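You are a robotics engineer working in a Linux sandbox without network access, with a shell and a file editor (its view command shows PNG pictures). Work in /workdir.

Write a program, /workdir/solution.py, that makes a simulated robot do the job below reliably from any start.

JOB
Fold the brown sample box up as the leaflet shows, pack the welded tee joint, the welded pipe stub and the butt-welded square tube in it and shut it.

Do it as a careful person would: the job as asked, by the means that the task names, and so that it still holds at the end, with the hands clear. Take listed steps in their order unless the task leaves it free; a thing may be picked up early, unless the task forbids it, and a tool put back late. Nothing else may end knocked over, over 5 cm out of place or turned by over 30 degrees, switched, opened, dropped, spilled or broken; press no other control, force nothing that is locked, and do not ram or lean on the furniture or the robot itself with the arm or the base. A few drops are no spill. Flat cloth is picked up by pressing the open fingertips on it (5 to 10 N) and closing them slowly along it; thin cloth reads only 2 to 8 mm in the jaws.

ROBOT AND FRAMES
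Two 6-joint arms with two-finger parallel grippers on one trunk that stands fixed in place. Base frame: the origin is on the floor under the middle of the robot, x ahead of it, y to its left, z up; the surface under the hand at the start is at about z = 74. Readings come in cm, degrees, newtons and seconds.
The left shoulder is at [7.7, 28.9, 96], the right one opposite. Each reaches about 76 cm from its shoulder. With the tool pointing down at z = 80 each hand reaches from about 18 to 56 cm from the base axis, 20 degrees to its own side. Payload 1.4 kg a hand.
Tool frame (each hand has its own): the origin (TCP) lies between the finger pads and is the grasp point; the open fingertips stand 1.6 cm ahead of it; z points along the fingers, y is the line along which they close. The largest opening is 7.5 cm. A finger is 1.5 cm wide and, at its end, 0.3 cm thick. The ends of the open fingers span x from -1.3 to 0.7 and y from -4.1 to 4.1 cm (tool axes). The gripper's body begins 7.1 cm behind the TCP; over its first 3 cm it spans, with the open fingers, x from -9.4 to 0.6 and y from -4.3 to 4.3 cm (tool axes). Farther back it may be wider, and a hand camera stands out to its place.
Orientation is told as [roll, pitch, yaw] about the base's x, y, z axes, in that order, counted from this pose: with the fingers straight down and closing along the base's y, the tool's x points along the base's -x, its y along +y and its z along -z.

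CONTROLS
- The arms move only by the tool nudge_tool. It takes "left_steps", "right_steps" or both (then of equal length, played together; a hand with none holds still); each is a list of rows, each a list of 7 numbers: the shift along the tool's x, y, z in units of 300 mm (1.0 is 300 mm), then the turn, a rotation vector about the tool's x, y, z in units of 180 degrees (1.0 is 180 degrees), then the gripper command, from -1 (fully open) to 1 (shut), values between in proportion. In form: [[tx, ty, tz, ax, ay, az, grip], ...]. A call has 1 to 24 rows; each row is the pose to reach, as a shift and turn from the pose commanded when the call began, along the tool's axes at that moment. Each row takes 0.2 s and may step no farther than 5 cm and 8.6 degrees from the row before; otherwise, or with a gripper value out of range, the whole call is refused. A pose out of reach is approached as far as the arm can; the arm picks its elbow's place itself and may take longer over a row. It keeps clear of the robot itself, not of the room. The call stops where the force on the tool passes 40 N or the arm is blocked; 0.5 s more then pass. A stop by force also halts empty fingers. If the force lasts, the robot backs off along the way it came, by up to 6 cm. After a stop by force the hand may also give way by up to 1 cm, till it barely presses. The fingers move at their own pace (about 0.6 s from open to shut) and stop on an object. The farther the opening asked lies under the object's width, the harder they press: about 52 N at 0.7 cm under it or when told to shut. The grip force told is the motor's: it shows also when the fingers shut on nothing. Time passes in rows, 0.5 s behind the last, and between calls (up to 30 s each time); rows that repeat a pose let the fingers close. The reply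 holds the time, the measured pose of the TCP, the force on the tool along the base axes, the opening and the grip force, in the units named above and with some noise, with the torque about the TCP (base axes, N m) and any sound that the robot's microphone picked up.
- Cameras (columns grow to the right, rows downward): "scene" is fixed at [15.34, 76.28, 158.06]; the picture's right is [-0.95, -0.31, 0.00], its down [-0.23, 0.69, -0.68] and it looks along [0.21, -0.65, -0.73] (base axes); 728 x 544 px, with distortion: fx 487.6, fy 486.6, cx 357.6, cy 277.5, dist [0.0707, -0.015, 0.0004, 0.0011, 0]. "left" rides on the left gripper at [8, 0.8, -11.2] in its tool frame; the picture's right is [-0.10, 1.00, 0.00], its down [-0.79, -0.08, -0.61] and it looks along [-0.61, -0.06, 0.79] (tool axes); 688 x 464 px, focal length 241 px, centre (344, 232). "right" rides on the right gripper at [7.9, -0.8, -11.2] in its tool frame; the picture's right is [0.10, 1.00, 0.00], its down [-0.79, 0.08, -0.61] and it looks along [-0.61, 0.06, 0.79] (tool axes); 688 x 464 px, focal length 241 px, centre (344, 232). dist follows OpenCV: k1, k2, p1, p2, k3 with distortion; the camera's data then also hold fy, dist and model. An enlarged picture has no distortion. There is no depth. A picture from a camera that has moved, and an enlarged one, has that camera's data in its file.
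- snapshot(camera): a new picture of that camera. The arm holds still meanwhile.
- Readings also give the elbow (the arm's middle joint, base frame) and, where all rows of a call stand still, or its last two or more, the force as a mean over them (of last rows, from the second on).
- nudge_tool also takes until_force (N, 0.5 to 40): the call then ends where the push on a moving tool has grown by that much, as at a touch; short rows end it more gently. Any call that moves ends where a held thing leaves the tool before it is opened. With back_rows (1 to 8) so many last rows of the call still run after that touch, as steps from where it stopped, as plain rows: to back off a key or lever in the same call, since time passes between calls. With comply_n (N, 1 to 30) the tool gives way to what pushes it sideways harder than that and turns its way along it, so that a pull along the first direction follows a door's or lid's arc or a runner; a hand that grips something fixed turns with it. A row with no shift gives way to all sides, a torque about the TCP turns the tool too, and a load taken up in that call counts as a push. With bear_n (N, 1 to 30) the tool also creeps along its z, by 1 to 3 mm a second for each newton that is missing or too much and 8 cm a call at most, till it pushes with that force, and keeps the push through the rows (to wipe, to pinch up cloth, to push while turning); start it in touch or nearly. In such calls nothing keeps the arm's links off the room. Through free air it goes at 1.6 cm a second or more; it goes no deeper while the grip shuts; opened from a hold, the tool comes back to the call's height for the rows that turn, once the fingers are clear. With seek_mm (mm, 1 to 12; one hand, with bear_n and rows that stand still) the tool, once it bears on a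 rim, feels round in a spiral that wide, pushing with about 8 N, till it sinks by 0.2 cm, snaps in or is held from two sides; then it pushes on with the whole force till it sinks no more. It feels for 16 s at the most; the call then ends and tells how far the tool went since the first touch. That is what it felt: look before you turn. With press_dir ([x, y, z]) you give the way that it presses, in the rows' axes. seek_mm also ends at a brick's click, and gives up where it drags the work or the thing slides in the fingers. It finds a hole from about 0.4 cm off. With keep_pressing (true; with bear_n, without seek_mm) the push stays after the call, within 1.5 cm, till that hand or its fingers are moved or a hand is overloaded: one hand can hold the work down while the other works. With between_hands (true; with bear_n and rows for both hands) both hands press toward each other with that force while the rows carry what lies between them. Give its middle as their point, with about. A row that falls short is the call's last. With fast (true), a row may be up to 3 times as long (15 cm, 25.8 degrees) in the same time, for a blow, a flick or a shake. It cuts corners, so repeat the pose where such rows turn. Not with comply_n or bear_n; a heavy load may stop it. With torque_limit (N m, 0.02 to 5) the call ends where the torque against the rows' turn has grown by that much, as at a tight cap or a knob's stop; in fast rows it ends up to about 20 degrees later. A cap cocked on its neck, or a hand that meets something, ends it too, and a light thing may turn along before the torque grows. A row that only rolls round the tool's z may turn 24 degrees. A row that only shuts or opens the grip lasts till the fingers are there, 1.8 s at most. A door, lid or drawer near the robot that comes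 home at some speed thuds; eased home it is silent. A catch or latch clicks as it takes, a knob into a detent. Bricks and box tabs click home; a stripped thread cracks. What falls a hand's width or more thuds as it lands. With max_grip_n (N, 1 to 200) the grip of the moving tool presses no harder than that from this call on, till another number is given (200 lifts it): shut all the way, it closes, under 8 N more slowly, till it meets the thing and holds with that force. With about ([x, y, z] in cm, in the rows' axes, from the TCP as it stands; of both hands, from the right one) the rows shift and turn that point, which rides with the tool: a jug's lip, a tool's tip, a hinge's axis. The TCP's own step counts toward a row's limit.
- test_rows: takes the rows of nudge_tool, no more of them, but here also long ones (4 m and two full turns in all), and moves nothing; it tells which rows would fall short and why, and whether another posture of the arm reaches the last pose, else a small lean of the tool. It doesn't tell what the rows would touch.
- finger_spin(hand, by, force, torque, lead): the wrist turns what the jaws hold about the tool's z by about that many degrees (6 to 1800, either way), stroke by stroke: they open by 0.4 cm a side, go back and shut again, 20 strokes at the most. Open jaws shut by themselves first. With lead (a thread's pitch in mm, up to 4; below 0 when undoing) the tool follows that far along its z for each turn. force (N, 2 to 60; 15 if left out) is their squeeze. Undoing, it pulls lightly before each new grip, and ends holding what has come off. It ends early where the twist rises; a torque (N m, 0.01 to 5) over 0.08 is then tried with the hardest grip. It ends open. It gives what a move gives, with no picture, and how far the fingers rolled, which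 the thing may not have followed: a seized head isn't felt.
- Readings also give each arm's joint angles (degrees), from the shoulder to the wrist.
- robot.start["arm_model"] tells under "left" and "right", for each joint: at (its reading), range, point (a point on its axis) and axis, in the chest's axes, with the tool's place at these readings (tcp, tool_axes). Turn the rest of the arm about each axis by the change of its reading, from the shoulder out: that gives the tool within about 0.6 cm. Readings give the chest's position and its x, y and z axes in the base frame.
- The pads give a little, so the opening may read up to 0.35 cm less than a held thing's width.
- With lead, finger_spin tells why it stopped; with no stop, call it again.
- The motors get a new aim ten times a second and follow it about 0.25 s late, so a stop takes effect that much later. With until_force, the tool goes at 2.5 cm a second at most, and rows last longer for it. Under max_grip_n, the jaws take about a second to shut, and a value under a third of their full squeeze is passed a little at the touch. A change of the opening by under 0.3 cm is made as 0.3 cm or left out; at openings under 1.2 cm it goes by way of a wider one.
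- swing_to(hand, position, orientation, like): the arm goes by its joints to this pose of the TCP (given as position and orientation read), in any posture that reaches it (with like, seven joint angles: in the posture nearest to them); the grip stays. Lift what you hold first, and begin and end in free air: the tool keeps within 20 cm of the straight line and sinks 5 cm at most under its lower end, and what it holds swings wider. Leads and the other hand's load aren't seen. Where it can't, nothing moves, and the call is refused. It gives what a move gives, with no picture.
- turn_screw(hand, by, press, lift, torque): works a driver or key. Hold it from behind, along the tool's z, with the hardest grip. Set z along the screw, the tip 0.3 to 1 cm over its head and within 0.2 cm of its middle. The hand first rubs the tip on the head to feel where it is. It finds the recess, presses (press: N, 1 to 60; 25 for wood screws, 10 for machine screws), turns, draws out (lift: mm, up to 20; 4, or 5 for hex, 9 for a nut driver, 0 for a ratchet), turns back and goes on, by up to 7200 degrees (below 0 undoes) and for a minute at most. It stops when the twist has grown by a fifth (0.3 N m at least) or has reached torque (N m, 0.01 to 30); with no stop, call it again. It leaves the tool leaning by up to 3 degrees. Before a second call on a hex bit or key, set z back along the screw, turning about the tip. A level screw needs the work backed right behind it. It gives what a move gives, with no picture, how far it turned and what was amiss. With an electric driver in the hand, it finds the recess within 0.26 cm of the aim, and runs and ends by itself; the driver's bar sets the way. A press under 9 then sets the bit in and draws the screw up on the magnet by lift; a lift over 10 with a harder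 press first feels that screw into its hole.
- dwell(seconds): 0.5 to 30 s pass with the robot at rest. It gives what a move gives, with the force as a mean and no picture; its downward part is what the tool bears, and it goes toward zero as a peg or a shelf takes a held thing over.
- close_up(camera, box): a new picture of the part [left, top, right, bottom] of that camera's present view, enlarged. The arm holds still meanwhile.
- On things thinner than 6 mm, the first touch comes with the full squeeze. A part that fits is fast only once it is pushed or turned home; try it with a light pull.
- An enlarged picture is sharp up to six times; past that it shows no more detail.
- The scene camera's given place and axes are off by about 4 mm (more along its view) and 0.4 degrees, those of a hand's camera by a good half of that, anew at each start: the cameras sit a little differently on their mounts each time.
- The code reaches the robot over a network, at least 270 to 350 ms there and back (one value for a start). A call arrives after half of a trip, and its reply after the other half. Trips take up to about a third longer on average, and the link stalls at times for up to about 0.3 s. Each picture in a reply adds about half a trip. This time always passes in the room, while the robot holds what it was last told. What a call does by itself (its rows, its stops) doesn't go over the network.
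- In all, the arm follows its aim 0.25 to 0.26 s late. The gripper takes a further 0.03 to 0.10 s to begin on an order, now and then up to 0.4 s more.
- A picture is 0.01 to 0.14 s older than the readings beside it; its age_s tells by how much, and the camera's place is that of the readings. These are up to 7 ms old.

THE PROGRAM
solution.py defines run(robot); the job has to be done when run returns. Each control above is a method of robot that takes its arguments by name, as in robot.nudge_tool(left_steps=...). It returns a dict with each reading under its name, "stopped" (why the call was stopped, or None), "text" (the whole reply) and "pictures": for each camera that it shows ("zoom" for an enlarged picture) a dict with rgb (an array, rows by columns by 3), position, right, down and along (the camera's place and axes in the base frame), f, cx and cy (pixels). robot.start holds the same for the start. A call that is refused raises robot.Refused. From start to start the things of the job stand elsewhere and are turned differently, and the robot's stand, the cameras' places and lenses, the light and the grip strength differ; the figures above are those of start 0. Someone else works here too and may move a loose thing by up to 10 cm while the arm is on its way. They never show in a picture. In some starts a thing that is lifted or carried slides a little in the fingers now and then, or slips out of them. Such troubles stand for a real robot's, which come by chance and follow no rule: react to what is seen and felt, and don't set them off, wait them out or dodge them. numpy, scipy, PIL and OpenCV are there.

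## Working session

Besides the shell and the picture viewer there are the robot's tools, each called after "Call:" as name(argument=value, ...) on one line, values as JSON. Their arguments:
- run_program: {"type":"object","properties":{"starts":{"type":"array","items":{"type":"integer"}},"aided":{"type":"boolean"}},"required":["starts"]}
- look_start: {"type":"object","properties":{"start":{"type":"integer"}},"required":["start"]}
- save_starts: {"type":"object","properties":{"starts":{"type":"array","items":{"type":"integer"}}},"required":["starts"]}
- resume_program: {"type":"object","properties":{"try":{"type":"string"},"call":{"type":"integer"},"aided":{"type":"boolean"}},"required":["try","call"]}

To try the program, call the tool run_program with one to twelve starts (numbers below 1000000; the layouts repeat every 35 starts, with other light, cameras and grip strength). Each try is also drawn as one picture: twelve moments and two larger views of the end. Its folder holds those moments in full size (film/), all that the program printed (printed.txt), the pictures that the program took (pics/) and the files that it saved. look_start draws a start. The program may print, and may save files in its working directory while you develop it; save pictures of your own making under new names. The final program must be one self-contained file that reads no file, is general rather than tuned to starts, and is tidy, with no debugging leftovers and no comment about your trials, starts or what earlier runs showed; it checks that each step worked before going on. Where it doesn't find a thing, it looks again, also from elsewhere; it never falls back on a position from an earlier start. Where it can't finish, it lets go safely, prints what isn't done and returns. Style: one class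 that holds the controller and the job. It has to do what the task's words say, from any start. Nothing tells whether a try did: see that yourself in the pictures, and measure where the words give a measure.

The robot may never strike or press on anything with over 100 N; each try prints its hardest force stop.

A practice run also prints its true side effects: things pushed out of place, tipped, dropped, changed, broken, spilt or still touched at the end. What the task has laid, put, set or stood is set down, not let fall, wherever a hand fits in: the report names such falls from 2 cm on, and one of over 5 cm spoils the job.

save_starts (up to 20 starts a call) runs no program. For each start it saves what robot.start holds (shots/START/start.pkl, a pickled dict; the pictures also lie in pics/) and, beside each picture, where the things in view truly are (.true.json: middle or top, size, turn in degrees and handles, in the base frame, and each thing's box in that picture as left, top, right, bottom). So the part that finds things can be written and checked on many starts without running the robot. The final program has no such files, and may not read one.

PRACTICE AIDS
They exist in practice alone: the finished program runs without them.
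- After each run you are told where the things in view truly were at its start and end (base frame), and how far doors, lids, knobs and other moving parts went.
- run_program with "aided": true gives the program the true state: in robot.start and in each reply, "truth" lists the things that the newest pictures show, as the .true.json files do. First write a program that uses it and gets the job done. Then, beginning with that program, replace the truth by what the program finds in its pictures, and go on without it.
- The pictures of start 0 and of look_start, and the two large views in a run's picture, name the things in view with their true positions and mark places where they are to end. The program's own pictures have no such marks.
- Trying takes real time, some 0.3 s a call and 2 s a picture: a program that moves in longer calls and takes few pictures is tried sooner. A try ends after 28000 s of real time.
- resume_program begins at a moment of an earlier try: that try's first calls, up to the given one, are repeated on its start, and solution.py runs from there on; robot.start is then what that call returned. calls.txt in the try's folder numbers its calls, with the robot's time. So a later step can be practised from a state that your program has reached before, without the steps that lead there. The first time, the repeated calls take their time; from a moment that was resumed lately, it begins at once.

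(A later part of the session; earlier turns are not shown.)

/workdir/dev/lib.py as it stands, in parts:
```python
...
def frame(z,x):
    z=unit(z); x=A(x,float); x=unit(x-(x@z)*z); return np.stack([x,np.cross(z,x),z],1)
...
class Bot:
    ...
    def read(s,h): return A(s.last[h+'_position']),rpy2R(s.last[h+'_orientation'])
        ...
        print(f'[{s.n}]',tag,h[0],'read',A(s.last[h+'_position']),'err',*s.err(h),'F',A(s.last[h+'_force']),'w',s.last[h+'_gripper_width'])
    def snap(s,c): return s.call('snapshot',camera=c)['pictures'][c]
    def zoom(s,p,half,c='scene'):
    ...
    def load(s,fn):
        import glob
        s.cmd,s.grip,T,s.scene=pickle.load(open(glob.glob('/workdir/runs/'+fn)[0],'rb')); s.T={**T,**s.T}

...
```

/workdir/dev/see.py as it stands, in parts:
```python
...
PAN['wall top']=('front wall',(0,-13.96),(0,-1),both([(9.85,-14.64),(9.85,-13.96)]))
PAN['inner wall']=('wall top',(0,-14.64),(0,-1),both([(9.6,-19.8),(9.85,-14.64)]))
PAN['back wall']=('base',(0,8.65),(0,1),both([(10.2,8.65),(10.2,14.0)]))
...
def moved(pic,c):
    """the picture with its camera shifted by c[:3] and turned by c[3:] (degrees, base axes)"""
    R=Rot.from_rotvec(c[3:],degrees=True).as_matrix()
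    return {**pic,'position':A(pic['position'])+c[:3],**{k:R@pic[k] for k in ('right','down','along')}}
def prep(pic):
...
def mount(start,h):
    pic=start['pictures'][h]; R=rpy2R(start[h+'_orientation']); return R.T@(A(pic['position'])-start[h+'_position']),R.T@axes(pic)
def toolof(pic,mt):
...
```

View /workdir/pics/m.png

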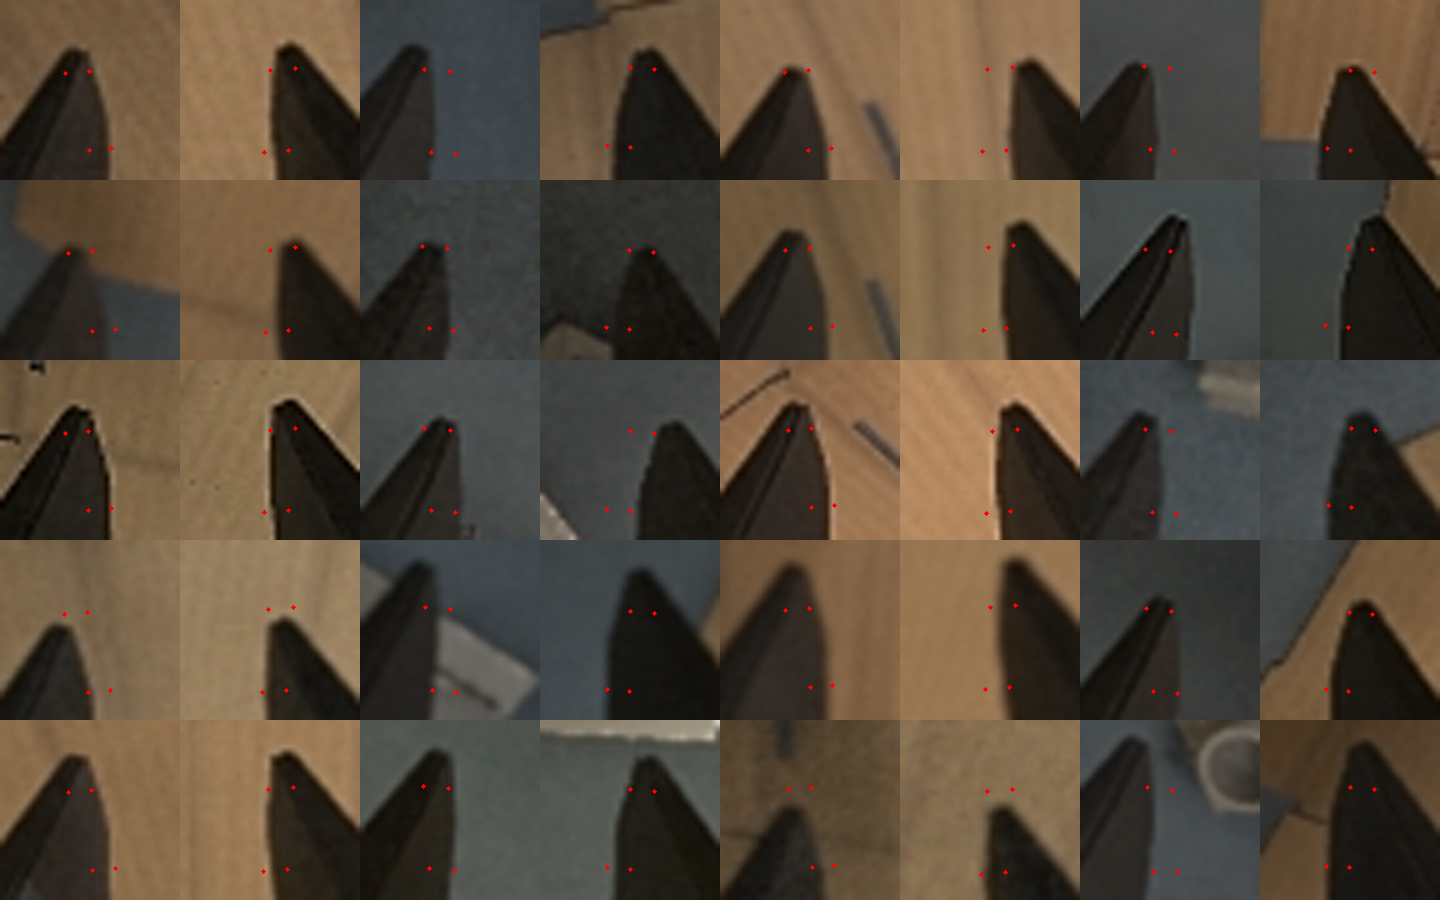

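```bash
mkdir -p /workdir/src; cd /workdir/src; cat > a_head.py <<'E'
"""Fold a flat mailer box, pack three welded samples in it and shut it.

Lengths are in cm, angles in degrees, forces in N. The box's own axes are u
(from its left side to its right side) and v (from its front towards the lid).
"""
import cv2
import numpy as np
from scipy.ndimage import gaussian_filter1d, map_coordinates
from scipy.spatial.transform import Rotation

HANDS = ('left', 'right')
SIGN = {'left': 1, 'right': -1}
X, Y, Z = np.eye(3)
DOWN = np.diag([-1., 1., -1.])            # tool axes at roll, pitch and yaw 0
TIP = np.array([0, 0, 1.6])               # fingertips in the tool frame
OPEN = 7.5
TABLE, CARD = 74., .3

UPPER_ARM, FOREARM = 26.4, np.hypot(24.5, 6)
JOINT_RANGE = np.array([[-148, 173], [-88, 118], [2, 175], [-88, 88], [2, 178], [-118, 118.]])
JOINT_STIFFNESS = np.array([80, 80, 80, 10, 10, 10.])      # N m per radian


def vec(*values):
    return np.array(values, float)


def unit(v):
    return np.asarray(v, float) / np.linalg.norm(v)


def cos(angle):
    return np.cos(np.radians(angle))


def sin(angle):
    return np.sin(np.radians(angle))


def atan2(y, x):
    return np.degrees(np.arctan2(y, x))


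def wrap(angle, period=360):
    return (angle + period / 2) % period - period / 2


def rot(axis, angle=1.):
    """Rotation by the vector axis * angle."""
    return cv2.Rodrigues(np.radians(np.asarray(axis, float) * angle))[0]


def rotvec(R):
    return Rotation.from_matrix(R).as_rotvec(degrees=True)


def tool_axes(z, x):
    """Tool orientation with the fingers along z and the camera towards x."""
    z = unit(z)
    x = unit(x - (x @ z) * z)
    return np.stack([x, np.cross(z, x), z], 1)


def steps(a, b, size):
    """Evenly spaced values after a, up to and with b."""
    return np.linspace(a, b, int(abs(b - a) / size) + 2)[1:]


def blank_panels():
    """The die cut: name -> (parent, point on the crease, outward direction, outline)."""
    def both(half):
        return half + [(-u, v) for u, v in half[::-1]]

    def flip(outline, su, sv=1):
        return [(su * u, sv * v) for u, v in outline]

    side = [(10.15, -8.45), (15.45, -8.45), (15.45, 8.45), (10.15, 8.45)]
    ear = [(10.5, 8.32), (15.3, 8.32), (15.3, 12.3), (14.35, 14.3), (10.5, 14.3)]
    wing = [(9.7, 14.5), (10.7, 14.8), (11.55, 15.4), (12.4, 16.3), (13.25, 17.6),
            (14.2, 19.6), (14.2, 27.9), (9.7, 29.55)]
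    panels = {
        'base': (None, (0, 0), (0, 0), both([(10.15, -8.65), (10.15, 8.65)])),
        'front wall': ('base', (0, -8.65), (0, -1), both([(10.2, -14.), (10.2, -8.65)])),
        'wall top': ('front wall', (0, -13.96), (0, -1), both([(9.85, -14.64), (9.85, -13.96)])),
        'inner wall': ('wall top', (0, -14.64), (0, -1), both([(9.6, -19.8), (9.85, -14.64)])),
        'back wall': ('base', (0, 8.65), (0, 1), both([(10.2, 8.65), (10.2, 14.)])),
        'lid': ('back wall', (0, 13.96), (0, 1), both([(9.7, 13.96), (9.7, 30.28)])),
        'lid flap': ('lid', (0, 30.28), (0, 1), both([(9.15, 30.28), (8.1, 34.8)]))}
    for name, su in (('left', -1), ('right', 1)):
        panels[f'{name} side'] = ('base', (su * 10.15, 0), (su, 0), flip(side, su))
        for end, sv in (('front', -1), ('back', 1)):
            panels[f'{name} {end} ear'] = (f'{name} side', (su * 12.9, sv * 8.32), (0, sv),
                                           flip(ear, su, sv))
        panels[f'{name} lid wing'] = ('lid', (su * 9.7, 23.7), (su, 0), flip(wing, su))
    return panels


PANELS = blank_panels()
NAMES = list(PANELS)

# Layout of the estimated state: each arm's errors (6 joints, foot, camera mount),
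# the scene camera's error, the box (x, y, yaw) and the angle of every crease.
ARM = {'left': np.arange(15), 'right': np.arange(15, 30)}
SCENE = np.arange(30, 36)
BOX = np.arange(36, 39)
CREASE = {name: 39 + i for i, name in enumerate(NAMES[1:])}
STATES = 39 + len(CREASE)


class Trouble(Exception):
    """A step did not work and cannot be made good."""


class BoxPacker:
    """The controller and the job."""

    def __init__(self, robot):
        self.robot = robot
        self.reply = start = robot.start
        self.command = {h: self.reading(h) for h in HANDS}
        self.jaws = {h: OPEN for h in HANDS}
        self.mount = {}
        for h in HANDS:
            p, R = self.command[h]
            picture = start['pictures'][h]
            self.mount[h] = (R.T @ (picture['position'] - p), R.T @ self.camera_axes(picture))
        self.state = np.zeros(STATES)
        spread = np.full(STATES, .2)
        for h in HANDS:
            spread[ARM[h]] = [.7, .7, .7, 4, 2.5, 2.5, 1.8, .8, .8, .2, .2, .2, .25, .25, .25]
        spread[SCENE] = [.4, .4, .4, .35, .35, .35]
        self.covariance = np.diag(spread ** 2)
        self.borders = [self.border(name) for name in NAMES]
        self.edges = self.edge_samples()
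        self.carried_by = np.array([[self.hangs_on(a, b) for b in CREASE] for a in NAMES])

E
cat > b_arm.py <<'E'
    # ------------------------------------------------------------------ kinematics

    @staticmethod
    def joints_for(hand, p, R):
        """Joint angles for a tool pose, and how much reach is to spare."""
        s = SIGN[hand]
        wrist = p - 4.4 * R[:, 0] - 16.63 * R[:, 2] - vec(6, 30 * s, 96)
        azimuth = atan2(wrist[1], wrist[0])
        T = rot(Z, -azimuth) @ R
        pitch = atan2(T[0, 2], -T[2, 2])
        sideways = atan2(T[1, 2], np.hypot(T[0, 2], T[2, 2]))
        out = np.hypot(wrist[0], wrist[1]) - 2 - 7.4 * sin(pitch)
        up = wrist[2] + 7.4 * cos(pitch)
        span = np.hypot(out, up)
        bend = np.degrees(np.arccos(np.clip(
            (span ** 2 - UPPER_ARM ** 2 - FOREARM ** 2) / (2 * UPPER_ARM * FOREARM), -1, 1)))
        shoulder = atan2(out, up) - atan2(FOREARM * sin(bend), UPPER_ARM + FOREARM * cos(bend))
        elbow = bend + atan2(6, 24.5)
        M = (rot(Y, -pitch) @ rot(X, sideways)).T @ T @ DOWN
        q = vec(-s * azimuth, shoulder, elbow, 180 - pitch - shoulder - elbow,
                90 + s * sideways, s * atan2(M[1, 0], M[0, 0]))
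        return q, UPPER_ARM + FOREARM - span

    @staticmethod
    def pose_for(hand, q):
        """Tool position and axes at these joint angles, with the joints' axes and places."""
        s = SIGN[hand]
        heading = rot(Z, -s * q[0])
        foot = vec(6, 30 * s, 96)
        shoulder = foot + 2 * heading[:, 0]
        elbow = shoulder + heading @ rot(Y, q[1]) @ (UPPER_ARM * Z)
        knuckle = elbow + heading @ rot(Y, q[1] + q[2] - 90) @ vec(24.5, 0, 6)
        link = heading @ rot(Y, q[1] + q[2] + q[3] - 180)
        wrist = knuckle - 7.4 * link[:, 2]
        R = link @ rot(X, s * (q[4] - 90)) @ rot(Z, s * q[5]) @ DOWN
        axes = np.array([-s * Z, *[heading[:, 1]] * 3, s * link[:, 0], -s * R[:, 2]])
        places = np.array([foot, shoulder, elbow, knuckle, wrist, wrist])
        return wrist + 4.4 * R[:, 0] + 16.63 * R[:, 2], R, axes, places

    def reading(self, hand):
        angles = self.reply[f'{hand}_orientation']
        return (np.array(self.reply[f'{hand}_position']),
                Rotation.from_euler('xyz', angles, degrees=True).as_matrix() @ DOWN)

    def truly(self, hand, p, R, state=None):
        """Where the tool really is when it reads p and R."""
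        errors = (self.state if state is None else state)[ARM[hand]]
        p, R, axes, places = self.pose_for(hand, self.joints_for(hand, p, R)[0] + errors[:6])
        return p + errors[6:9], R, axes, places + errors[6:9]

    def tool(self, hand):
        return self.truly(hand, *self.reading(hand))[:2]

    def point(self, hand, at=TIP):
        p, R = self.tool(hand)
        return p + R @ at

    def width(self, hand):
        return self.reply[f'{hand}_gripper_width']

    def aim(self, hand, point, R, at=TIP, push=None):
        """The command that puts the tool's point `at` on `point`, pushing with force `push`."""
        errors = self.state[ARM[hand]]
        q, spare = self.joints_for(hand, point - R @ at - errors[6:9], R)
        if spare < 0:
            raise Trouble(f'the {hand} hand cannot reach {point.round()}')
        if push is not None:
            _, _, axes, places = self.pose_for(hand, q)
            torques = np.cross(axes, (point - errors[6:9] - places) / 100) @ push
            q = q + np.degrees(torques / JOINT_STIFFNESS)
        return self.pose_for(hand, q - errors[:6])[:2]

    def freedom(self, hand, p, R):
        """How far (degrees) a command is from the nearest joint limit."""
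        q, spare = self.joints_for(hand, p, R)
        return min((q - JOINT_RANGE[:, 0]).min(), (JOINT_RANGE[:, 1] - q).min(), 8 * spare)

    def body(self, hand, p, R, width):
        """Balls (x, y, z, radius) that cover the hand, then the arm."""
        balls = [(x, side * (width / 2 + (1.6 - z) * .12), z, r) for side in (-1, 1)
                 for z, xs, r in ((1., (-.3,), .5), (-.2, (-1.2, 0), .6),
                                  (-1.6, (-2.3, -1.2, -.1), .75), (-3.1, (-3.4, -1.8, -.2), .9),
                                  (-4.7, (-4.7, -2.5, -.3), 1.05),
                                  (-6.3, (-8.3, -6.3, -4.3, -2.3, -.3), 1.2)) for x in xs]
        balls += [(x, y, -8.6, 1.5) for x in (-8, -4.4, -.8) for y in (-3, 0, 3)]
        balls += [(-4.4, 0, z, 3.3) for z in (-11, -14, -17)] + [(-8.8, 0, -11, 2)]
        balls += [(x, 0, -12, .9) for x in (0, 2, 4, 6)] + [(8.6, 0, -12, 2.4)]
        balls = np.array(balls)
        p, R, axes, (_, shoulder, elbow, knuckle, wrist, _) = self.truly(hand, p, R)
        balls[:, :3] = balls[:, :3] @ R.T + p
        out = SIGN[hand] * axes[4]
        arm = [(*(wrist + 6 * out), 3.6), (*(.6 * knuckle + .4 * wrist + 4 * out), 3.4)]
        arm += [(*(elbow + (knuckle - elbow) * t), 4.) for t in (1, .8, .6, .4, .2)]
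        arm += [(*(shoulder + (elbow - shoulder) * t), 4.5) for t in (1, .8, .55, .3)]
        return np.vstack([balls, arm])

    @staticmethod
    def gap(a, b):
        return (np.linalg.norm(a[:, None, :3] - b[None, :, :3], axis=2)
                - a[:, None, 3] - b[None, :, 3]).min()

    # ------------------------------------------------------------------ motion

    def call(self, name, **arguments):
        reply = getattr(self.robot, name)(**arguments)
        if 'left_position' in reply:
            self.reply = reply
        return reply

    def rows(self, hand, way, step, turn):
        """Cut a way of (position, axes[, opening]) commands into short rows."""
        rows = []
        (p0, R0), w0 = self.command[hand], self.jaws[hand]
        for p, R, *opening in way:
            w = opening[0] if opening else w0
            spin = rotvec(R0.T @ R)
            n = max(1, int(np.ceil(max(np.linalg.norm(p - p0) / step,
                                       np.linalg.norm(spin) / turn) - 1e-6)))
            rows += [(p0 + (p - p0) * t, R0 @ rot(spin, t), w0 + (w - w0) * t)
                     for t in np.arange(1, n + 1) / n]
            p0, R0, w0 = p, R, w
        return rows

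    def move(self, ways, step=3., turn=7., hold=0, **options):
        """Play one way for each hand named. Returns why it was stopped, or None."""
        rows = {h: self.rows(h, way, step, turn) for h, way in ways.items()}
        n = max(map(len, rows.values())) + hold
        rows = {h: r + r[-1:] * (n - len(r)) for h, r in rows.items()}
        for first in range(0, n, 24):
            arguments = dict(options)
            for h in rows:
                p0, R0 = self.command[h]
                arguments[f'{h}_steps'] = [
                    [*(R0.T @ (p - p0) / 30).tolist(), *(rotvec(R0.T @ R) / 180).tolist(),
                     float(np.clip(1 - 2 * w / OPEN, -1, 1))]
                    for p, R, w in rows[h][first:first + 24]]
            reply = self.call('nudge_tool', **arguments)
            for h in rows:
                *self.command[h], self.jaws[h] = rows[h][first:first + 24][-1]
            stopped = reply['stopped'] or ('out of reach' if 'out of reach' in reply['text'] else None)
            if stopped:
                for h in rows:
                    self.command[h] = self.reading(h)
                if 'held thing left' not in stopped:
                    return stopped
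                row = first + int(stopped.split('row ')[1].split()[0]) - 1
                return self.move({h: r[row:] for h, r in rows.items()},
                                 max(step, 3), max(turn, 7), **options)
        return None

    def set_jaws(self, hand, width, hold=3, **options):
        return self.move({hand: [(*self.command[hand], width)]}, hold=hold, **options)

    def by_joints(self, hand, start, goal):
        """Commands from one pose to another with all joints moving evenly."""
        a, b = self.joints_for(hand, *start)[0], self.joints_for(hand, *goal)[0]
        return [self.pose_for(hand, a + (b - a) * t)[:2]
                for t in steps(0, 1, 7 / max(1, abs((b - a) * [1.4, 1, 1, 1, 1, 1]).max()))]

    def travel(self, hand, goal, width=None, height=TABLE + 10):
        """Rise to `height`, cross over and come down on the command `goal`."""
        def lifted(p, R):
            low = (lambda b: (b[:, 2] - b[:, 3]).min())(self.body(hand, p, R, OPEN))
            return p + Z * max(0, height - low), R

        start, over = lifted(*self.command[hand]), lifted(*goal)
        width = self.jaws[hand] if width is None else width
        way = [start] + [(*lifted(*pose), width) for pose in self.by_joints(hand, start, over)]
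        if self.move({hand: way + [goal]}, step=4.5, turn=8.4, hold=1):
            raise Trouble(f'the {hand} arm was stopped on its way')

    def settle(self, hand, goal):
        """Take out what the soft joints leave between the command and the reading."""
        p, R = self.reading(hand)
        command = self.command[hand]
        self.move({hand: [(command[0] + goal[0] - p, goal[1] @ R.T @ command[1])]}, hold=1)

E
cat > c_see.py <<'E'
    # ------------------------------------------------------------------ model of the box

    @staticmethod
    def border(name):
        """Corners, sides and outward normals of a panel's outline."""
        corners = np.array(PANELS[name][3], float)
        sides = np.roll(corners, -1, 0) - corners
        normals = sides[:, ::-1] * [1, -1] / np.linalg.norm(sides, axis=1)[:, None]
        return corners, sides, normals * np.sign(((corners - corners.mean(0)) * normals).sum())

    def within(self, panel, uv):
        corners, _, normals = self.borders[panel]
        return (uv @ normals.T < (corners * normals).sum(1)).all(-1)

    @staticmethod
    def hangs_on(name, ancestor):
        while name not in (None, ancestor):
            name = PANELS[name][0]
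        return name is not None

    def edge_samples(self):
        """Rows (panel, u, v, outward u, outward v) along all cut edges."""
        samples = []
        for i, name in enumerate(NAMES):
            joined = [j for j, other in enumerate(NAMES)
                      if PANELS[other][0] == name or PANELS[name][0] == other]
            for corner, side, normal in zip(*self.borders[i]):
                n = max(1, int(np.linalg.norm(side) / .6))
                for uv in corner + side * ((np.arange(n) + .5) / n)[:, None]:
                    if any(self.within(j, uv + .15 * normal) for j in joined):
                        continue
                    if name == 'inner wall' and normal[1] < -.9 and 3.9 < abs(uv[0]) < 7.3:
                        uv = uv + .25 * normal
                    samples.append((i, *uv, *normal))
        samples += [(0, s * u, -8 - .2 * t, 0, t)
                    for s in (-1, 1) for t in (-1, 1) for u in np.linspace(4.2, 7, 5)]
        return np.array(samples)

    def frames(self, state=None):
        """For each panel, the rotation and shift from the flat blank to the base frame."""
        state = self.state if state is None else state
        x, y, yaw = state[BOX]
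        turns, shifts = [rot(Z, yaw)], [vec(x, y, TABLE + CARD / 2)]
        for name in NAMES[1:]:
            parent, crease, (du, dv), _ = PANELS[name]
            R, t = turns[NAMES.index(parent)], shifts[NAMES.index(parent)]
            fold, crease = rot((dv, -du, 0), state[CREASE[name]]), vec(*crease, 0)
            turns.append(R @ fold)
            shifts.append(R @ (crease - fold @ crease) + t)
        return np.array(turns), np.array(shifts)

    def on(self, name, u, v, w=0.):
        """Base-frame place of the blank's point (u, v), w over the panel's middle plane."""
        turns, shifts = self.frames()
        return turns[NAMES.index(name)] @ vec(u, v, w) + shifts[NAMES.index(name)]

    def angle(self, name):
        return self.state[CREASE[name]]

    def expect(self, index, spread, value=None):
        """Forget what was known of some states, after the hands have moved them."""
        index = np.atleast_1d(index)
        self.covariance[index, :] = self.covariance[:, index] = 0
        self.covariance[index, index] = np.square(spread)
        if value is not None:
            self.state[index] = value

    def crossings(self, frames, eye, points):
        """For each panel, how far along eye -> point (1 at the point) the ray meets it."""
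        found = np.full((len(NAMES), len(points)), np.inf)
        for i, (R, t) in enumerate(zip(*frames)):
            start, along = (eye - t) @ R, (points - eye) @ R
            s = -start[2] / np.where(abs(along[:, 2]) < 1e-9, 1e-9, along[:, 2])
            met = (s > 0) & self.within(i, start[:2] + along[:, :2] * s[:, None])
            found[i, met] = s[met]
        return found

    # ------------------------------------------------------------------ cameras

    @staticmethod
    def camera_axes(picture):
        return np.stack([picture['right'], picture['down'], picture['along']], 1)

    def camera(self, view, state=None):
        """The view with its camera's true place; 'twists' tells how each state moves that."""
        state = self.state if state is None else state
        name, twists = view['name'], np.zeros((STATES, 6))
        if name == 'scene':
            eye = view['position'] + state[SCENE[:3]]
            axes = rot(state[SCENE[3:]]) @ self.camera_axes(view)
            twists[SCENE] = self.free_twists(np.eye(3), eye)
        else:
            offset, mount = self.mount[name]
            R = Rotation.from_matrix(self.camera_axes(view) @ mount.T).as_matrix()
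            p, R, joints, places = self.truly(name, view['position'] - R @ offset, R, state)
            errors = state[ARM[name]]
            eye, axes = p + R @ (offset + errors[9:12]), R @ rot(errors[12:]) @ mount
            twists[ARM[name]] = np.vstack([self.twist(joints, places), np.eye(3, 6),
                                           self.free_twists(R.T, eye)])
            view = {**view, 'tool': (p, R)}
        return {**view, 'eye': eye, 'axes': axes, 'twists': twists}

    @staticmethod
    def twist(axis, through):
        """Velocity at the origin and spin of a turn by one degree."""
        return np.radians(np.concatenate([np.cross(through, axis), axis], -1))

    def free_twists(self, axes, centre):
        return np.vstack([np.c_[axes, np.zeros((3, 3))], self.twist(axes, centre)])

    @staticmethod
    def project(cam, points):
        local = (points - cam['eye']) @ cam['axes']
        x, y = local[..., 0] / local[..., 2], local[..., 1] / local[..., 2]
        if 'dist' in cam:
            k1, k2, p1, p2, k3 = cam['dist']
            r2 = x * x + y * y
            gain = 1 + r2 * (k1 + r2 * (k2 + r2 * k3))
            x, y = (x * gain + 2 * p1 * x * y + p2 * (r2 + 2 * x * x),
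                    y * gain + 2 * p2 * x * y + p1 * (r2 + 2 * y * y))
        return np.stack([cam['f'] * x + cam['cx'], cam.get('fy', cam['f']) * y + cam['cy']], -1)

    @staticmethod
    def rays(cam, pixels):
        xy = (pixels - vec(cam['cx'], cam['cy'])) / vec(cam['f'], cam.get('fy', cam['f']))
        if 'dist' in cam:
            xy = cv2.undistortPoints(xy.reshape(-1, 1, 2), np.eye(3),
                                     vec(*cam['dist'])).reshape(xy.shape)
        return xy @ cam['axes'][:, :2].T + cam['axes'][:, 2]

    def ground(self, cam, pixels, z=TABLE):
        rays = self.rays(cam, pixels)
        return cam['eye'] + rays * (z - cam['eye'][2]) / np.minimum(rays[..., 2:], -1e-3)

    @staticmethod
    def sample(image, pixels):
        return map_coordinates(image, [pixels[..., 1] - .5, pixels[..., 0] - .5],
                               order=1, mode='nearest')

    def view(self, name, picture):
        """A picture with 'light' (log of red) and 'tone' (0 on card, -1 on the blue bench)."""
        view = {**picture, 'name': name, 'position': np.array(picture['position'])}
        rgb = cv2.GaussianBlur(picture['rgb'].astype(np.float32), (0, 0), .7) + 4
        warmth = cv2.GaussianBlur(np.log(rgb[..., 0] / rgb[..., 2]), (0, 0), .8)
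        pixels = np.stack(np.meshgrid(np.arange(2., rgb.shape[1], 4),
                                      np.arange(2., rgb.shape[0], 4)), -1)
        spots = self.ground(self.camera(view), pixels)
        bench = ((abs(spots[..., 0] - 45) < 30) & (abs(spots[..., 1] - 15) < 55)
                 & (rgb[2::4, 2::4].mean(2) > 55))
        counts = np.histogram(warmth[2::4, 2::4][bench], 200, (-.7, 1.3))[0]
        counts = gaussian_filter1d(counts.astype(float), 3) + 1
        pairs = counts[94:164] * gaussian_filter1d(counts, 4)[30:100]
        card = .245 + np.argmax(pairs) / 100
        return {**view, 'light': np.log(rgb[..., 0]), 'tone': (warmth - card) / .64}

    def snapshot(self, name):
        return self.view(name, self.call('snapshot', camera=name)['pictures'][name])

    # ------------------------------------------------------------------ fitting the model

    def placed(self, frames, edges, eye):
        """Edge samples on the face turned to the eye: points, outward and face normals."""
        turns, shifts = (part[edges[:, 0].astype(int)] for part in frames)
        points = np.einsum('nij,nj->ni', turns[:, :, :2], edges[:, 1:3]) + shifts
        faces = turns[:, :, 2] * np.sign(((eye - points) * turns[:, :, 2]).sum(1))[:, None]
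        return points + faces * CARD / 2, np.einsum('nij,nj->ni', turns[:, :, :2], edges[:, 3:]), faces

    def visible_edges(self, cam, frames, edges):
        """The samples in sight: rows, pixels, image normals, edge widths, and if card is behind."""
        points, outward, faces = self.placed(frames, edges, cam['eye'])
        depth = (points - cam['eye']) @ cam['axes'][:, 2]
        edges, points, outward, faces, depth = (
            a[depth > 4] for a in (edges, points, outward, faces, depth))
        pixels = self.project(cam, points)
        along = self.project(cam, points + .1 * np.cross(faces, outward)) - pixels
        normals = along[:, ::-1] * [1, -1] / np.linalg.norm(along, axis=1)[:, None]
        out = 10 * ((self.project(cam, points + .1 * outward) - pixels) * normals).sum(1)
        normals *= np.sign(out)[:, None]
        nearer = self.crossings(frames, cam['eye'], points - .1 * outward)
        nearer[edges[:, 0].astype(int), np.arange(len(edges))] = np.inf
        keep = ((pixels > 4).all(1) & (pixels < vec(*cam['light'].shape[::-1]) - 4).all(1)
                & (abs(out) > 1.2) & ~(nearer < 1 - .25 / depth).any(0))
        edges, pixels, normals = edges[keep], pixels[keep], normals[keep]
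        thick = np.maximum(3, CARD * cam['f'] / depth[keep]) + 1
        if not len(edges):
            return edges, pixels, normals, thick, np.zeros(0, bool)
        beyond = cam['eye'] + self.rays(cam, pixels + normals * (thick[:, None] + 1))
        return edges, pixels, normals, thick, np.isfinite(self.crossings(frames, cam['eye'], beyond)).any(0)

    def evidence(self, cam, pixels, normals, thick, on_card, offsets, sure):
        """How much the picture looks like a cut edge at these offsets along the normals."""
        def line(image, shift):
            reach = offsets + np.reshape(shift, (-1, 1))
            return self.sample(cam[image], pixels[:, None] + normals[:, None] * reach[..., None])

        drop = line('light', -.75) - line('light', .75)
        card, beyond = line('tone', -3) > -.3, line('tone', thick)
        bright = line('light', thick) - line('light', -3) > -.55
        free = card & ((beyond < -.75) | (sure & bright & (beyond < -.3)))
        outline = free * (np.maximum(drop, 0) + .3 * (line('tone', -1) - line('tone', 1)))
        overlap = (card & (beyond > -.3) & sure) * np.maximum(drop, -.6 * drop)
        return np.where(on_card[:, None], overlap, outline)

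    def slopes(self, cam, frames, edges, points, normals):
        """How the samples move along their image normals with each state and with the camera."""
        local = (points - cam['eye']) @ cam['axes']
        pull = np.c_[normals, -(normals * local[:, :2]).sum(1) / local[:, 2]]
        pull = cam['f'] / local[:, 2:] * pull @ cam['axes'].T
        wrench = np.c_[pull, np.cross(points, pull)]
        turns, shifts = frames
        slopes = -wrench @ cam['twists'].T
        slopes[:, BOX] = wrench @ self.free_twists(np.eye(3), shifts[0])[[0, 1, 5]].T
        hinges = np.array([self.twist(R @ vec(dv, -du, 0), R @ vec(*crease, 0) + t)
                           for R, t, (_, crease, (du, dv), _) in zip(turns, shifts, PANELS.values())])
        slopes[:, BOX[-1] + 1:] = wrench @ hinges[1:].T * self.carried_by[edges[:, 0].astype(int)]
        return np.c_[slopes, -wrench @ self.free_twists(np.eye(3), cam['eye']).T]

    def fit(self, view, state, covariance):
        """Pull the model's edges onto the picture's. Returns state, covariance, matches, share."""
        shake = np.square([.05, .05, .05, .15, .15, .15]) * (.1 if view['name'] == 'scene' else 1)
        prior = np.diag(np.r_[np.zeros(STATES), shake])
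        prior[:STATES, :STATES] = covariance
        stiffness, known = np.linalg.inv(prior), prior
        mean = guess = np.r_[state, np.zeros(6)]

        def model():
            cam = self.camera(view, guess)
            cam.update(eye=cam['eye'] + guess[-6:-3], axes=rot(guess[-3:]) @ cam['axes'])
            return cam, self.frames(guess)

        for doubt in (1, .5, .25, .1, .03, .01, 0, 0):
            cam, frames = model()
            edges, pixels, normals, thick, on_card = self.visible_edges(cam, frames, self.edges)
            if len(edges) < 10:
                return state, covariance, 0, 0.
            J = self.slopes(cam, frames, edges, self.placed(frames, edges, cam['eye'])[0], normals)
            reach = np.minimum(2 + 2.5 * np.sqrt((J @ (known + doubt ** 2 * prior) * J).sum(1)), 45)
            offsets = reach[:, None] * np.linspace(-1, 1, int(np.clip(3 * reach.max(), 11, 91)))
            score = self.evidence(cam, pixels, normals, thick, on_card, offsets, reach[:, None] < 8)
            near = np.minimum(score, .3 + .2 * score) * (1 - .5 * (offsets / reach[:, None]) ** 2)
            found = offsets[np.arange(len(edges)), np.argmax(near, 1)]
            offsets = found[:, None] + np.linspace(-1, 1, 9)
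            score = self.evidence(cam, pixels, normals, thick, on_card, offsets, reach[:, None] < 8)
            peak = np.maximum(score - .8 * score.max(1)[:, None], 1e-9)
            targets = pixels + normals * ((offsets * peak).sum(1) / peak.sum(1))[:, None]
            trust = (score.max(1) > .05) * np.clip(score.max(1) / .2, 0, 1) * np.where(on_card, .5, 1)
            for narrowing in (2, 4, 6):
                points = self.placed(frames, edges, cam['eye'])[0]
                miss = ((self.project(cam, points) - targets) * normals).sum(1)
                J = self.slopes(cam, frames, edges, points, normals)
                scale = np.maximum(.8, reach / narrowing)
                weight = trust / (1 + (miss / scale) ** 2) ** 2 / (2 * scale) ** 2
                known = np.linalg.inv(stiffness + J.T @ (J * weight[:, None]))
                guess = guess - known @ (J.T @ (weight * miss) + stiffness @ (guess - mean))
                cam, frames = model()
        matches = int(((trust > 0) & (abs(miss) < 1.3)).sum())
        return guess[:STATES], known[:STATES, :STATES], matches, self.agreement(cam, frames)

    def outline(self, cam, frames, shrink=1):
        """Mask of the pixels that the model's card covers."""
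        mask = np.zeros(cam['light'][::shrink, ::shrink].shape, np.uint8)
        for (corners, _, _), R, t in zip(self.borders, *frames):
            ring = corners @ R[:, :2].T + t
            ring = (ring[:, None] + (np.roll(ring, -1, 0) - ring)[:, None]
                    * np.arange(0, 1, .1)[:, None]).reshape(-1, 3)
            ring = ring[(ring - cam['eye']) @ cam['axes'][:, 2] > 2]
            if len(ring) > 2:
                pixels = (self.project(cam, ring) - .5) / shrink
                cv2.fillPoly(mask, [np.round(16 * pixels).astype(np.int32)], 1, shift=4)
        return mask

    def agreement(self, cam, frames):
        """The share of the bands just inside and outside the outline that look as they should."""
        mask = self.outline(cam, frames)
        inner = cv2.erode(mask, np.ones((5, 5))) - cv2.erode(mask, np.ones((13, 13)))
        outer = cv2.dilate(mask, np.ones((17, 17))) - cv2.dilate(mask, np.ones((9, 9)))
        card, bench = (cam['tone'] > -.2) & (cam['light'] > 4.3), cam['tone'] < -.8
        right = card[inner > 0].sum() + bench[outer > 0].sum()
        return right / (1 + right + bench[inner > 0].sum() + card[outer > 0].sum())

E
cat > ../dev/build.py <<'E'
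"""concatenate src/*.py -> dev/job.py"""
import glob
open('/workdir/dev/job.py','w').write(''.join(open(f).read() for f in sorted(glob.glob('/workdir/src/*.py'))))
E
python3 ../dev/build.py; cat > /tmp/o.py <<'E'
import sys,time,pickle; sys.path.insert(0,'/workdir/dev')
from job import *
np.set_printoptions(precision=2,suppress=True,linewidth=200)
D=pickle.load(open('/workdir/runs/029_start27/D.pkl','rb')); c,a=pickle.load(open('/workdir/dev/poses.pkl','rb'))[27]
class R: start=pickle.load(open('/workdir/shots/27/start.pkl','rb'))
b=BoxPacker(R); b.expect(BOX,[2,2,5],[c[0]+1,c[1]-1,np.degrees(a)+3]); print(c,np.degrees(a))
for n,p in [(n,R.start['pictures'][n]) for n in ('scene','left','right')]+[d[:2] for d in D[3::2]]:
    t=time.time(); v=b.view(n,p); s0=b.state; b.state,b.covariance,m,ag=b.fit(v,b.state,b.covariance)
    o=''
    if n!='scene':
        (p0,R0),(p1,R1)=b.camera(v,s0)['tool'],b.camera(v)['tool']; o=(p1+R1@TIP-p0-R0@TIP,rotvec(R1@R0.T),b.state[ARM[n]][:12].round(1))
    print(n[0],m,'%.3f %.1fs'%(ag,time.time()-t),b.state[BOX],*o)
print(b.state[39:])
E
python3 /tmp/o.py
```

```text
[42.57 14.84] 7.598382859047445
s 363 1.000 0.2s [41.85 14.98  7.22]
l 330 1.000 0.2s [42.16 15.12  7.37] [-0.63 -0.91 -0.16] [-1.28 -4.31 -2.31] [ 0.3 -0.2 -0.1 -3.8  1.8 -2.  -2.2 -0.2 -0.   0.  -0.   0. ]
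r 244 1.000 0.1s [42.39 15.15  7.49] [-0.35  1.18  0.41] [ 2.48 -4.15 -0.38] [ 0.1 -0.4 -0.2 -4.2 -0.8  0.5 -2.1  0.1  0.3  0.   0.  -0. ]
l 201 1.000 0.1s [42.38 15.1   7.47] [-0.04  0.13  0.1 ] [-0.22 -0.09 -0.04] [ 0.2 -0.1  0.2 -4.4  1.6 -2.  -2.  -0.1  0.2  0.1 -0.  -0. ]
l 230 1.000 0.1s [42.43 15.11  7.55] [ 0.18 -0.04 -0.  ] [-0.02  0.14  0.04] [ 0.6 -0.1  0.4 -4.4  1.6 -1.7 -1.8  0.1  0.3  0.1 -0.1  0. ]
l 227 1.000 0.1s [42.42 15.12  7.54] [-0.01  0.02 -0.02] [ 0.03  0.   -0.02] [ 0.5 -0.2  0.4 -4.3  1.7 -1.7 -1.8  0.1  0.2  0.1 -0.1 -0. ]
l 152 1.000 0.1s [42.39 15.13  7.5 ] [-0.   -0.03 -0.14] [-0.07 -0.07 -0.04] [ 0.4 -0.2  0.5 -4.5  1.7 -1.9 -1.8 -0.1  0.1  0.2 -0.  -0.1]
l 151 1.000 0.1s [42.37 15.14  7.48] [-0.04  0.03  0.01] [ 0.08  0.1  -0.03] [ 0.3 -0.2  0.7 -4.7  1.6 -2.1 -1.8 -0.1  0.2  0.2 -0.  -0.1]
l 149 1.000 0.1s [42.37 15.14  7.48] [ 0.02  0.01 -0.01] [ 0.02 -0.03  0.01] [ 0.3 -0.2  0.6 -4.6  1.7 -2.1 -1.8 -0.1  0.2  0.2 -0.  -0.2]
l 205 1.000 0.1s [42.37 15.14  7.48] [ 0.01  0.02 -0.  ] [ 0.   -0.01 -0.01] [ 0.3 -0.2  0.6 -4.5  1.7 -2.1 -1.8 -0.1  0.2  0.2 -0.  -0.2]
r 197 1.000 0.1s [42.49 15.18  7.61] [ 0.24 -0.06 -0.28] [-0.35  0.3  -0.02] [-0.5 -0.1 -0.3 -4.3 -1.  -0.2 -2.2  0.3  0.2 -0.1  0.1 -0. ]
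r 209 1.000 0.1s [42.48 15.18  7.58] [-0.1   0.08 -0.16] [ 0.02 -0.23  0.03] [-0.3  0.3 -0.5 -4.7 -0.8 -0.1 -2.4  0.2  0.3  0.   0.1  0. ]
r 187 1.000 0.1s [42.46 15.18  7.58] [ 0.04 -0.04 -0.09] [-0.1   0.04 -0.  ] [-0.3  0.3 -0.3 -4.8 -0.8 -0.  -2.3  0.2  0.3  0.1  0.  -0.1]
r 205 1.000 0.1s [42.48 15.17  7.59] [-0.    0.03 -0.01] [-0.02 -0.07  0.04] [-0.3  0.4 -0.3 -4.8 -0.7 -0.1 -2.3  0.2  0.3  0.1  0.1 -0.1]
r 213 1.000 0.1s [42.47 15.18  7.58] [ 0.   -0.01 -0.02] [-0.03  0.04 -0.01] [-0.3  0.4 -0.4 -4.7 -0.7 -0.1 -2.3  0.2  0.2  0.1  0.1 -0.1]
r 291 1.000 0.1s [42.48 15.18  7.59] [0.01 0.01 0.  ] [-0.03 -0.05  0.02] [-0.3  0.4 -0.4 -4.7 -0.7 -0.2 -2.3  0.3  0.3  0.1  0.1 -0.1]
r 282 0.999 0.1s [42.48 15.2   7.59] [-0.06 -0.03  0.01] [-0.06  0.1  -0.03] [-0.4  0.7 -0.7 -4.7 -0.7 -0.1 -2.4  0.2  0.4  0.1  0.1 -0. ]
[-0.05 -0.02 -0.02  0.09  0.01 -0.02  0.11  0.03  0.02  0.04 -0.09 -0.1  -0.02  0.03]
```

```bash
cd /workdir/src; cat > d_find.py <<'E'
    # ------------------------------------------------------------------ looking

    def find_fingertips(self, view):
        """Correct the hand camera's mount by where the fingertips show in its picture."""
        hand = view['name']
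        depth = np.linspace(.15, 2, 8)
        ridge = np.c_[.45 + 0 * depth, .3 + .23 * depth, 1.6 - depth]
        end = np.c_[np.linspace(.3, -.8, 8), np.zeros(8), np.full(8, 1.6)]
        cap = np.c_[np.full(4, .5), np.linspace(.05, .25, 4), np.full(4, 1.55)]
        shifts = np.stack(np.meshgrid(*[np.arange(-13, 13.1, .5)] * 2), -1).reshape(-1, 2)
        for side in (-1, 1):
            cam = self.camera(view)
            p, R = cam['tool']
            lines = [p + (line + Y * self.width(hand) / 2) * [1, side, 1] @ R.T
                     for line in (ridge, end, cap)]
            lines = [self.project(cam, line) for line in lines]
            middle = np.vstack(lines[:2]).mean(0)
            normals = [unit((line[-1] - line[0])[::-1] * [1, -1]) for line in lines]
            normals = np.vstack([[n * np.sign(n @ (line.mean(0) - middle))] * len(line)
                                 for n, line in zip(normals, lines)])
            pixels = np.vstack(lines) + shifts[:, None]
            contrast = (self.sample(cam['light'], pixels + normals)
                        - self.sample(cam['light'], pixels - normals))
            best = np.argmax(np.minimum(contrast, .3 + .3 * contrast).sum(1))
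            if np.percentile(contrast[best], 20) < .12:
                continue
            tips = np.tile(p + R @ vec(.5, side * self.width(hand) / 2, 1.6), (2, 1))
            slopes = self.slopes(cam, self.frames(), np.zeros((2, 5)), tips, np.eye(2))
            J = np.zeros((2, STATES))
            J[:, ARM[hand][9:]] = slopes[:, ARM[hand][9:]]
            gain = self.covariance @ J.T @ np.linalg.inv(J @ self.covariance @ J.T + .5 * np.eye(2))
            self.state = self.state + gain @ shifts[best]
            self.covariance = self.covariance - gain @ J @ self.covariance

    def top_view(self, cam, image, z=TABLE):
        """The image laid on the bench, one pixel to a cm, with PLAN_CORNER at index (0, 0)."""
        x, y = np.meshgrid(*map(np.arange, PLAN_SIZE), indexing='ij')
        points = np.stack([x, y, 0 * x], -1) + vec(*PLAN_CORNER, z)
        local = (points - cam['eye']) @ cam['axes']
        pixels = self.project(cam, points)
        seen = ((local[..., 2] > .5 * np.linalg.norm(local, axis=-1)) & (pixels > 0).all(-1)
                & (pixels < image.shape[::-1]).all(-1))
        return seen * self.sample(image, np.nan_to_num(pixels))

    def search_blank(self, views):
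        """Try the card's shape at every place and heading on the bench."""
        votes = 0
        for cam in map(self.camera, views):
            card = (abs(cam['tone']) < .15) & (cam['light'] > 4.4)
            votes = votes + self.top_view(cam, card - 2. * (cam['tone'] < -.8))
        votes = cv2.copyMakeBorder(np.float32(np.clip(votes, -2, 1.5)), *[40] * 4, cv2.BORDER_CONSTANT)
        uv = np.stack(np.meshgrid(*[np.arange(-40., 41)] * 2, indexing='ij'), -1)
        best = (-np.inf,)
        for yaw in range(-180, 180, 3):
            shape = np.any([self.within(i, uv @ rot(Z, yaw)[:2, :2]) for i in range(len(NAMES))], 0)
            shape = np.float32(shape)
            shape = 1.5 * shape - .5 * cv2.dilate(shape, np.ones((7, 7)))
            _, score, _, (j, i) = cv2.minMaxLoc(cv2.matchTemplate(votes, shape, cv2.TM_CCORR))
            best = max(best, (score, i + PLAN_CORNER[0], j + PLAN_CORNER[1], yaw))
        self.expect(BOX, [1.5, 1.5, 4], best[1:])

    def absorb(self, view):
        """Fit the model to a picture, and keep the result if the picture bears it out."""
        state, covariance, matches, agreement = self.fit(view, self.state, self.covariance)
        good = matches >= 40 and agreement > .97
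        if good:
            self.state, self.covariance = state, covariance
        return good

    def find_blank(self, views):
        self.search_blank(views)
        return sum(self.absorb(view) for view in views) >= 2

E
python3 - <<'E'
s=open('a_head.py').read()
s=s.replace("TABLE, CARD = 74., .3\n","TABLE, CARD = 74., .3\nPLAN_CORNER, PLAN_SIZE = (5, -55), (80, 130)               # the part of the bench that is mapped\n")
open('a_head.py','w').write(s)
E
python3 ../dev/build.py; cat > /tmp/o.py <<'E'
import sys,time,pickle; sys.path.insert(0,'/workdir/dev')
from job import *
np.set_printoptions(precision=2,suppress=True,linewidth=200)
P=pickle.load(open('/workdir/dev/poses.pkl','rb')); M=[];E=[];C=[]
for n in range(35):
    class R: start=pickle.load(open(f'/workdir/shots/{n}/start.pkl','rb'))
    t=time.time(); b=BoxPacker(R); V=[b.view(c,R.start['pictures'][c]) for c in ('scene','left','right')]
    for v in V[1:]: b.find_fingertips(v); M.append(b.state[ARM[v['name']][9:]]*[1,1,1,1,1,1])
    b.search_blank(V); s0=b.state[BOX]; o=[]
    for v in V:
        _,_,m,a=b.fit(v,b.state,b.covariance); o+=[m,round(a,3),int(b.absorb(v))]
    e=b.state[BOX]-[*P[n][0],np.degrees(P[n][1])]; e[2]=wrap(e[2]); E.append(e); C+=[b.state[ARM[h][:9]] for h in HANDS]
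    if min(o[2::3])==0 or abs(e).max()>.7: print(n,s0,e,[float(x) for x in o],'%.1fs'%(time.time()-t))
M=np.array(M); C=np.array(C)
for k in (0,1): print(M[k::2].mean(0),M[k::2].std(0),(M[k::2]==0).all(1).sum()); print(C[k::2].mean(0),C[k::2].std(0))
print(np.std(E,0))
E
python3 /tmp/o.py
```

```text
0 [44. 12. 18.] [-0.71  0.35 -0.27] [338.0, 1.0, 1.0, 314.0, 1.0, 1.0, 230.0, 1.0, 1.0] 1.2s
8 [49. 25.  0.] [-0.7   0.34  0.03] [325.0, 1.0, 1.0, 292.0, 1.0, 1.0, 199.0, 1.0, 1.0] 1.1s
13 [53.  5. 30.] [0.91 0.3  0.23] [323.0, 1.0, 1.0, 255.0, 1.0, 1.0, 226.0, 1.0, 1.0] 1.1s
16 [47.  8. 27.] [-0.86 -0.02 -0.3 ] [342.0, 1.0, 1.0, 248.0, 1.0, 1.0, 232.0, 1.0, 1.0] 1.1s
21 [48. 22. 27.] [ 0.78 -0.03 -1.43] [270.0, 0.936, 0.0, 261.0, 1.0, 1.0, 206.0, 1.0, 1.0] 1.3s
33 [ 42.  16. -27.] [-0.79  0.67 -0.52] [333.0, 0.997, 1.0, 311.0, 1.0, 1.0, 273.0, 1.0, 1.0] 1.3s
[-0.07  0.01  0.13  0.01  0.   -0.04] [0.19 0.15 0.17 0.06 0.07 0.05] 0
[ 0.06  0.02  0.    0.27  0.96 -0.04 -0.01 -0.13  0.02] [0.24 0.14 0.08 2.12 1.42 2.2  0.91 0.35 0.09]
[-0.11  0.    0.04  0.01 -0.03 -0.01] [0.17 0.1  0.19 0.05 0.05 0.06] 0
[ 0.05 -0.03 -0.02 -0.35  0.29 -0.04 -0.33  0.07  0.04] [0.21 0.16 0.1  2.38 1.42 2.01 1.02 0.32 0.1 ]
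[0.47 0.3  0.33]
```

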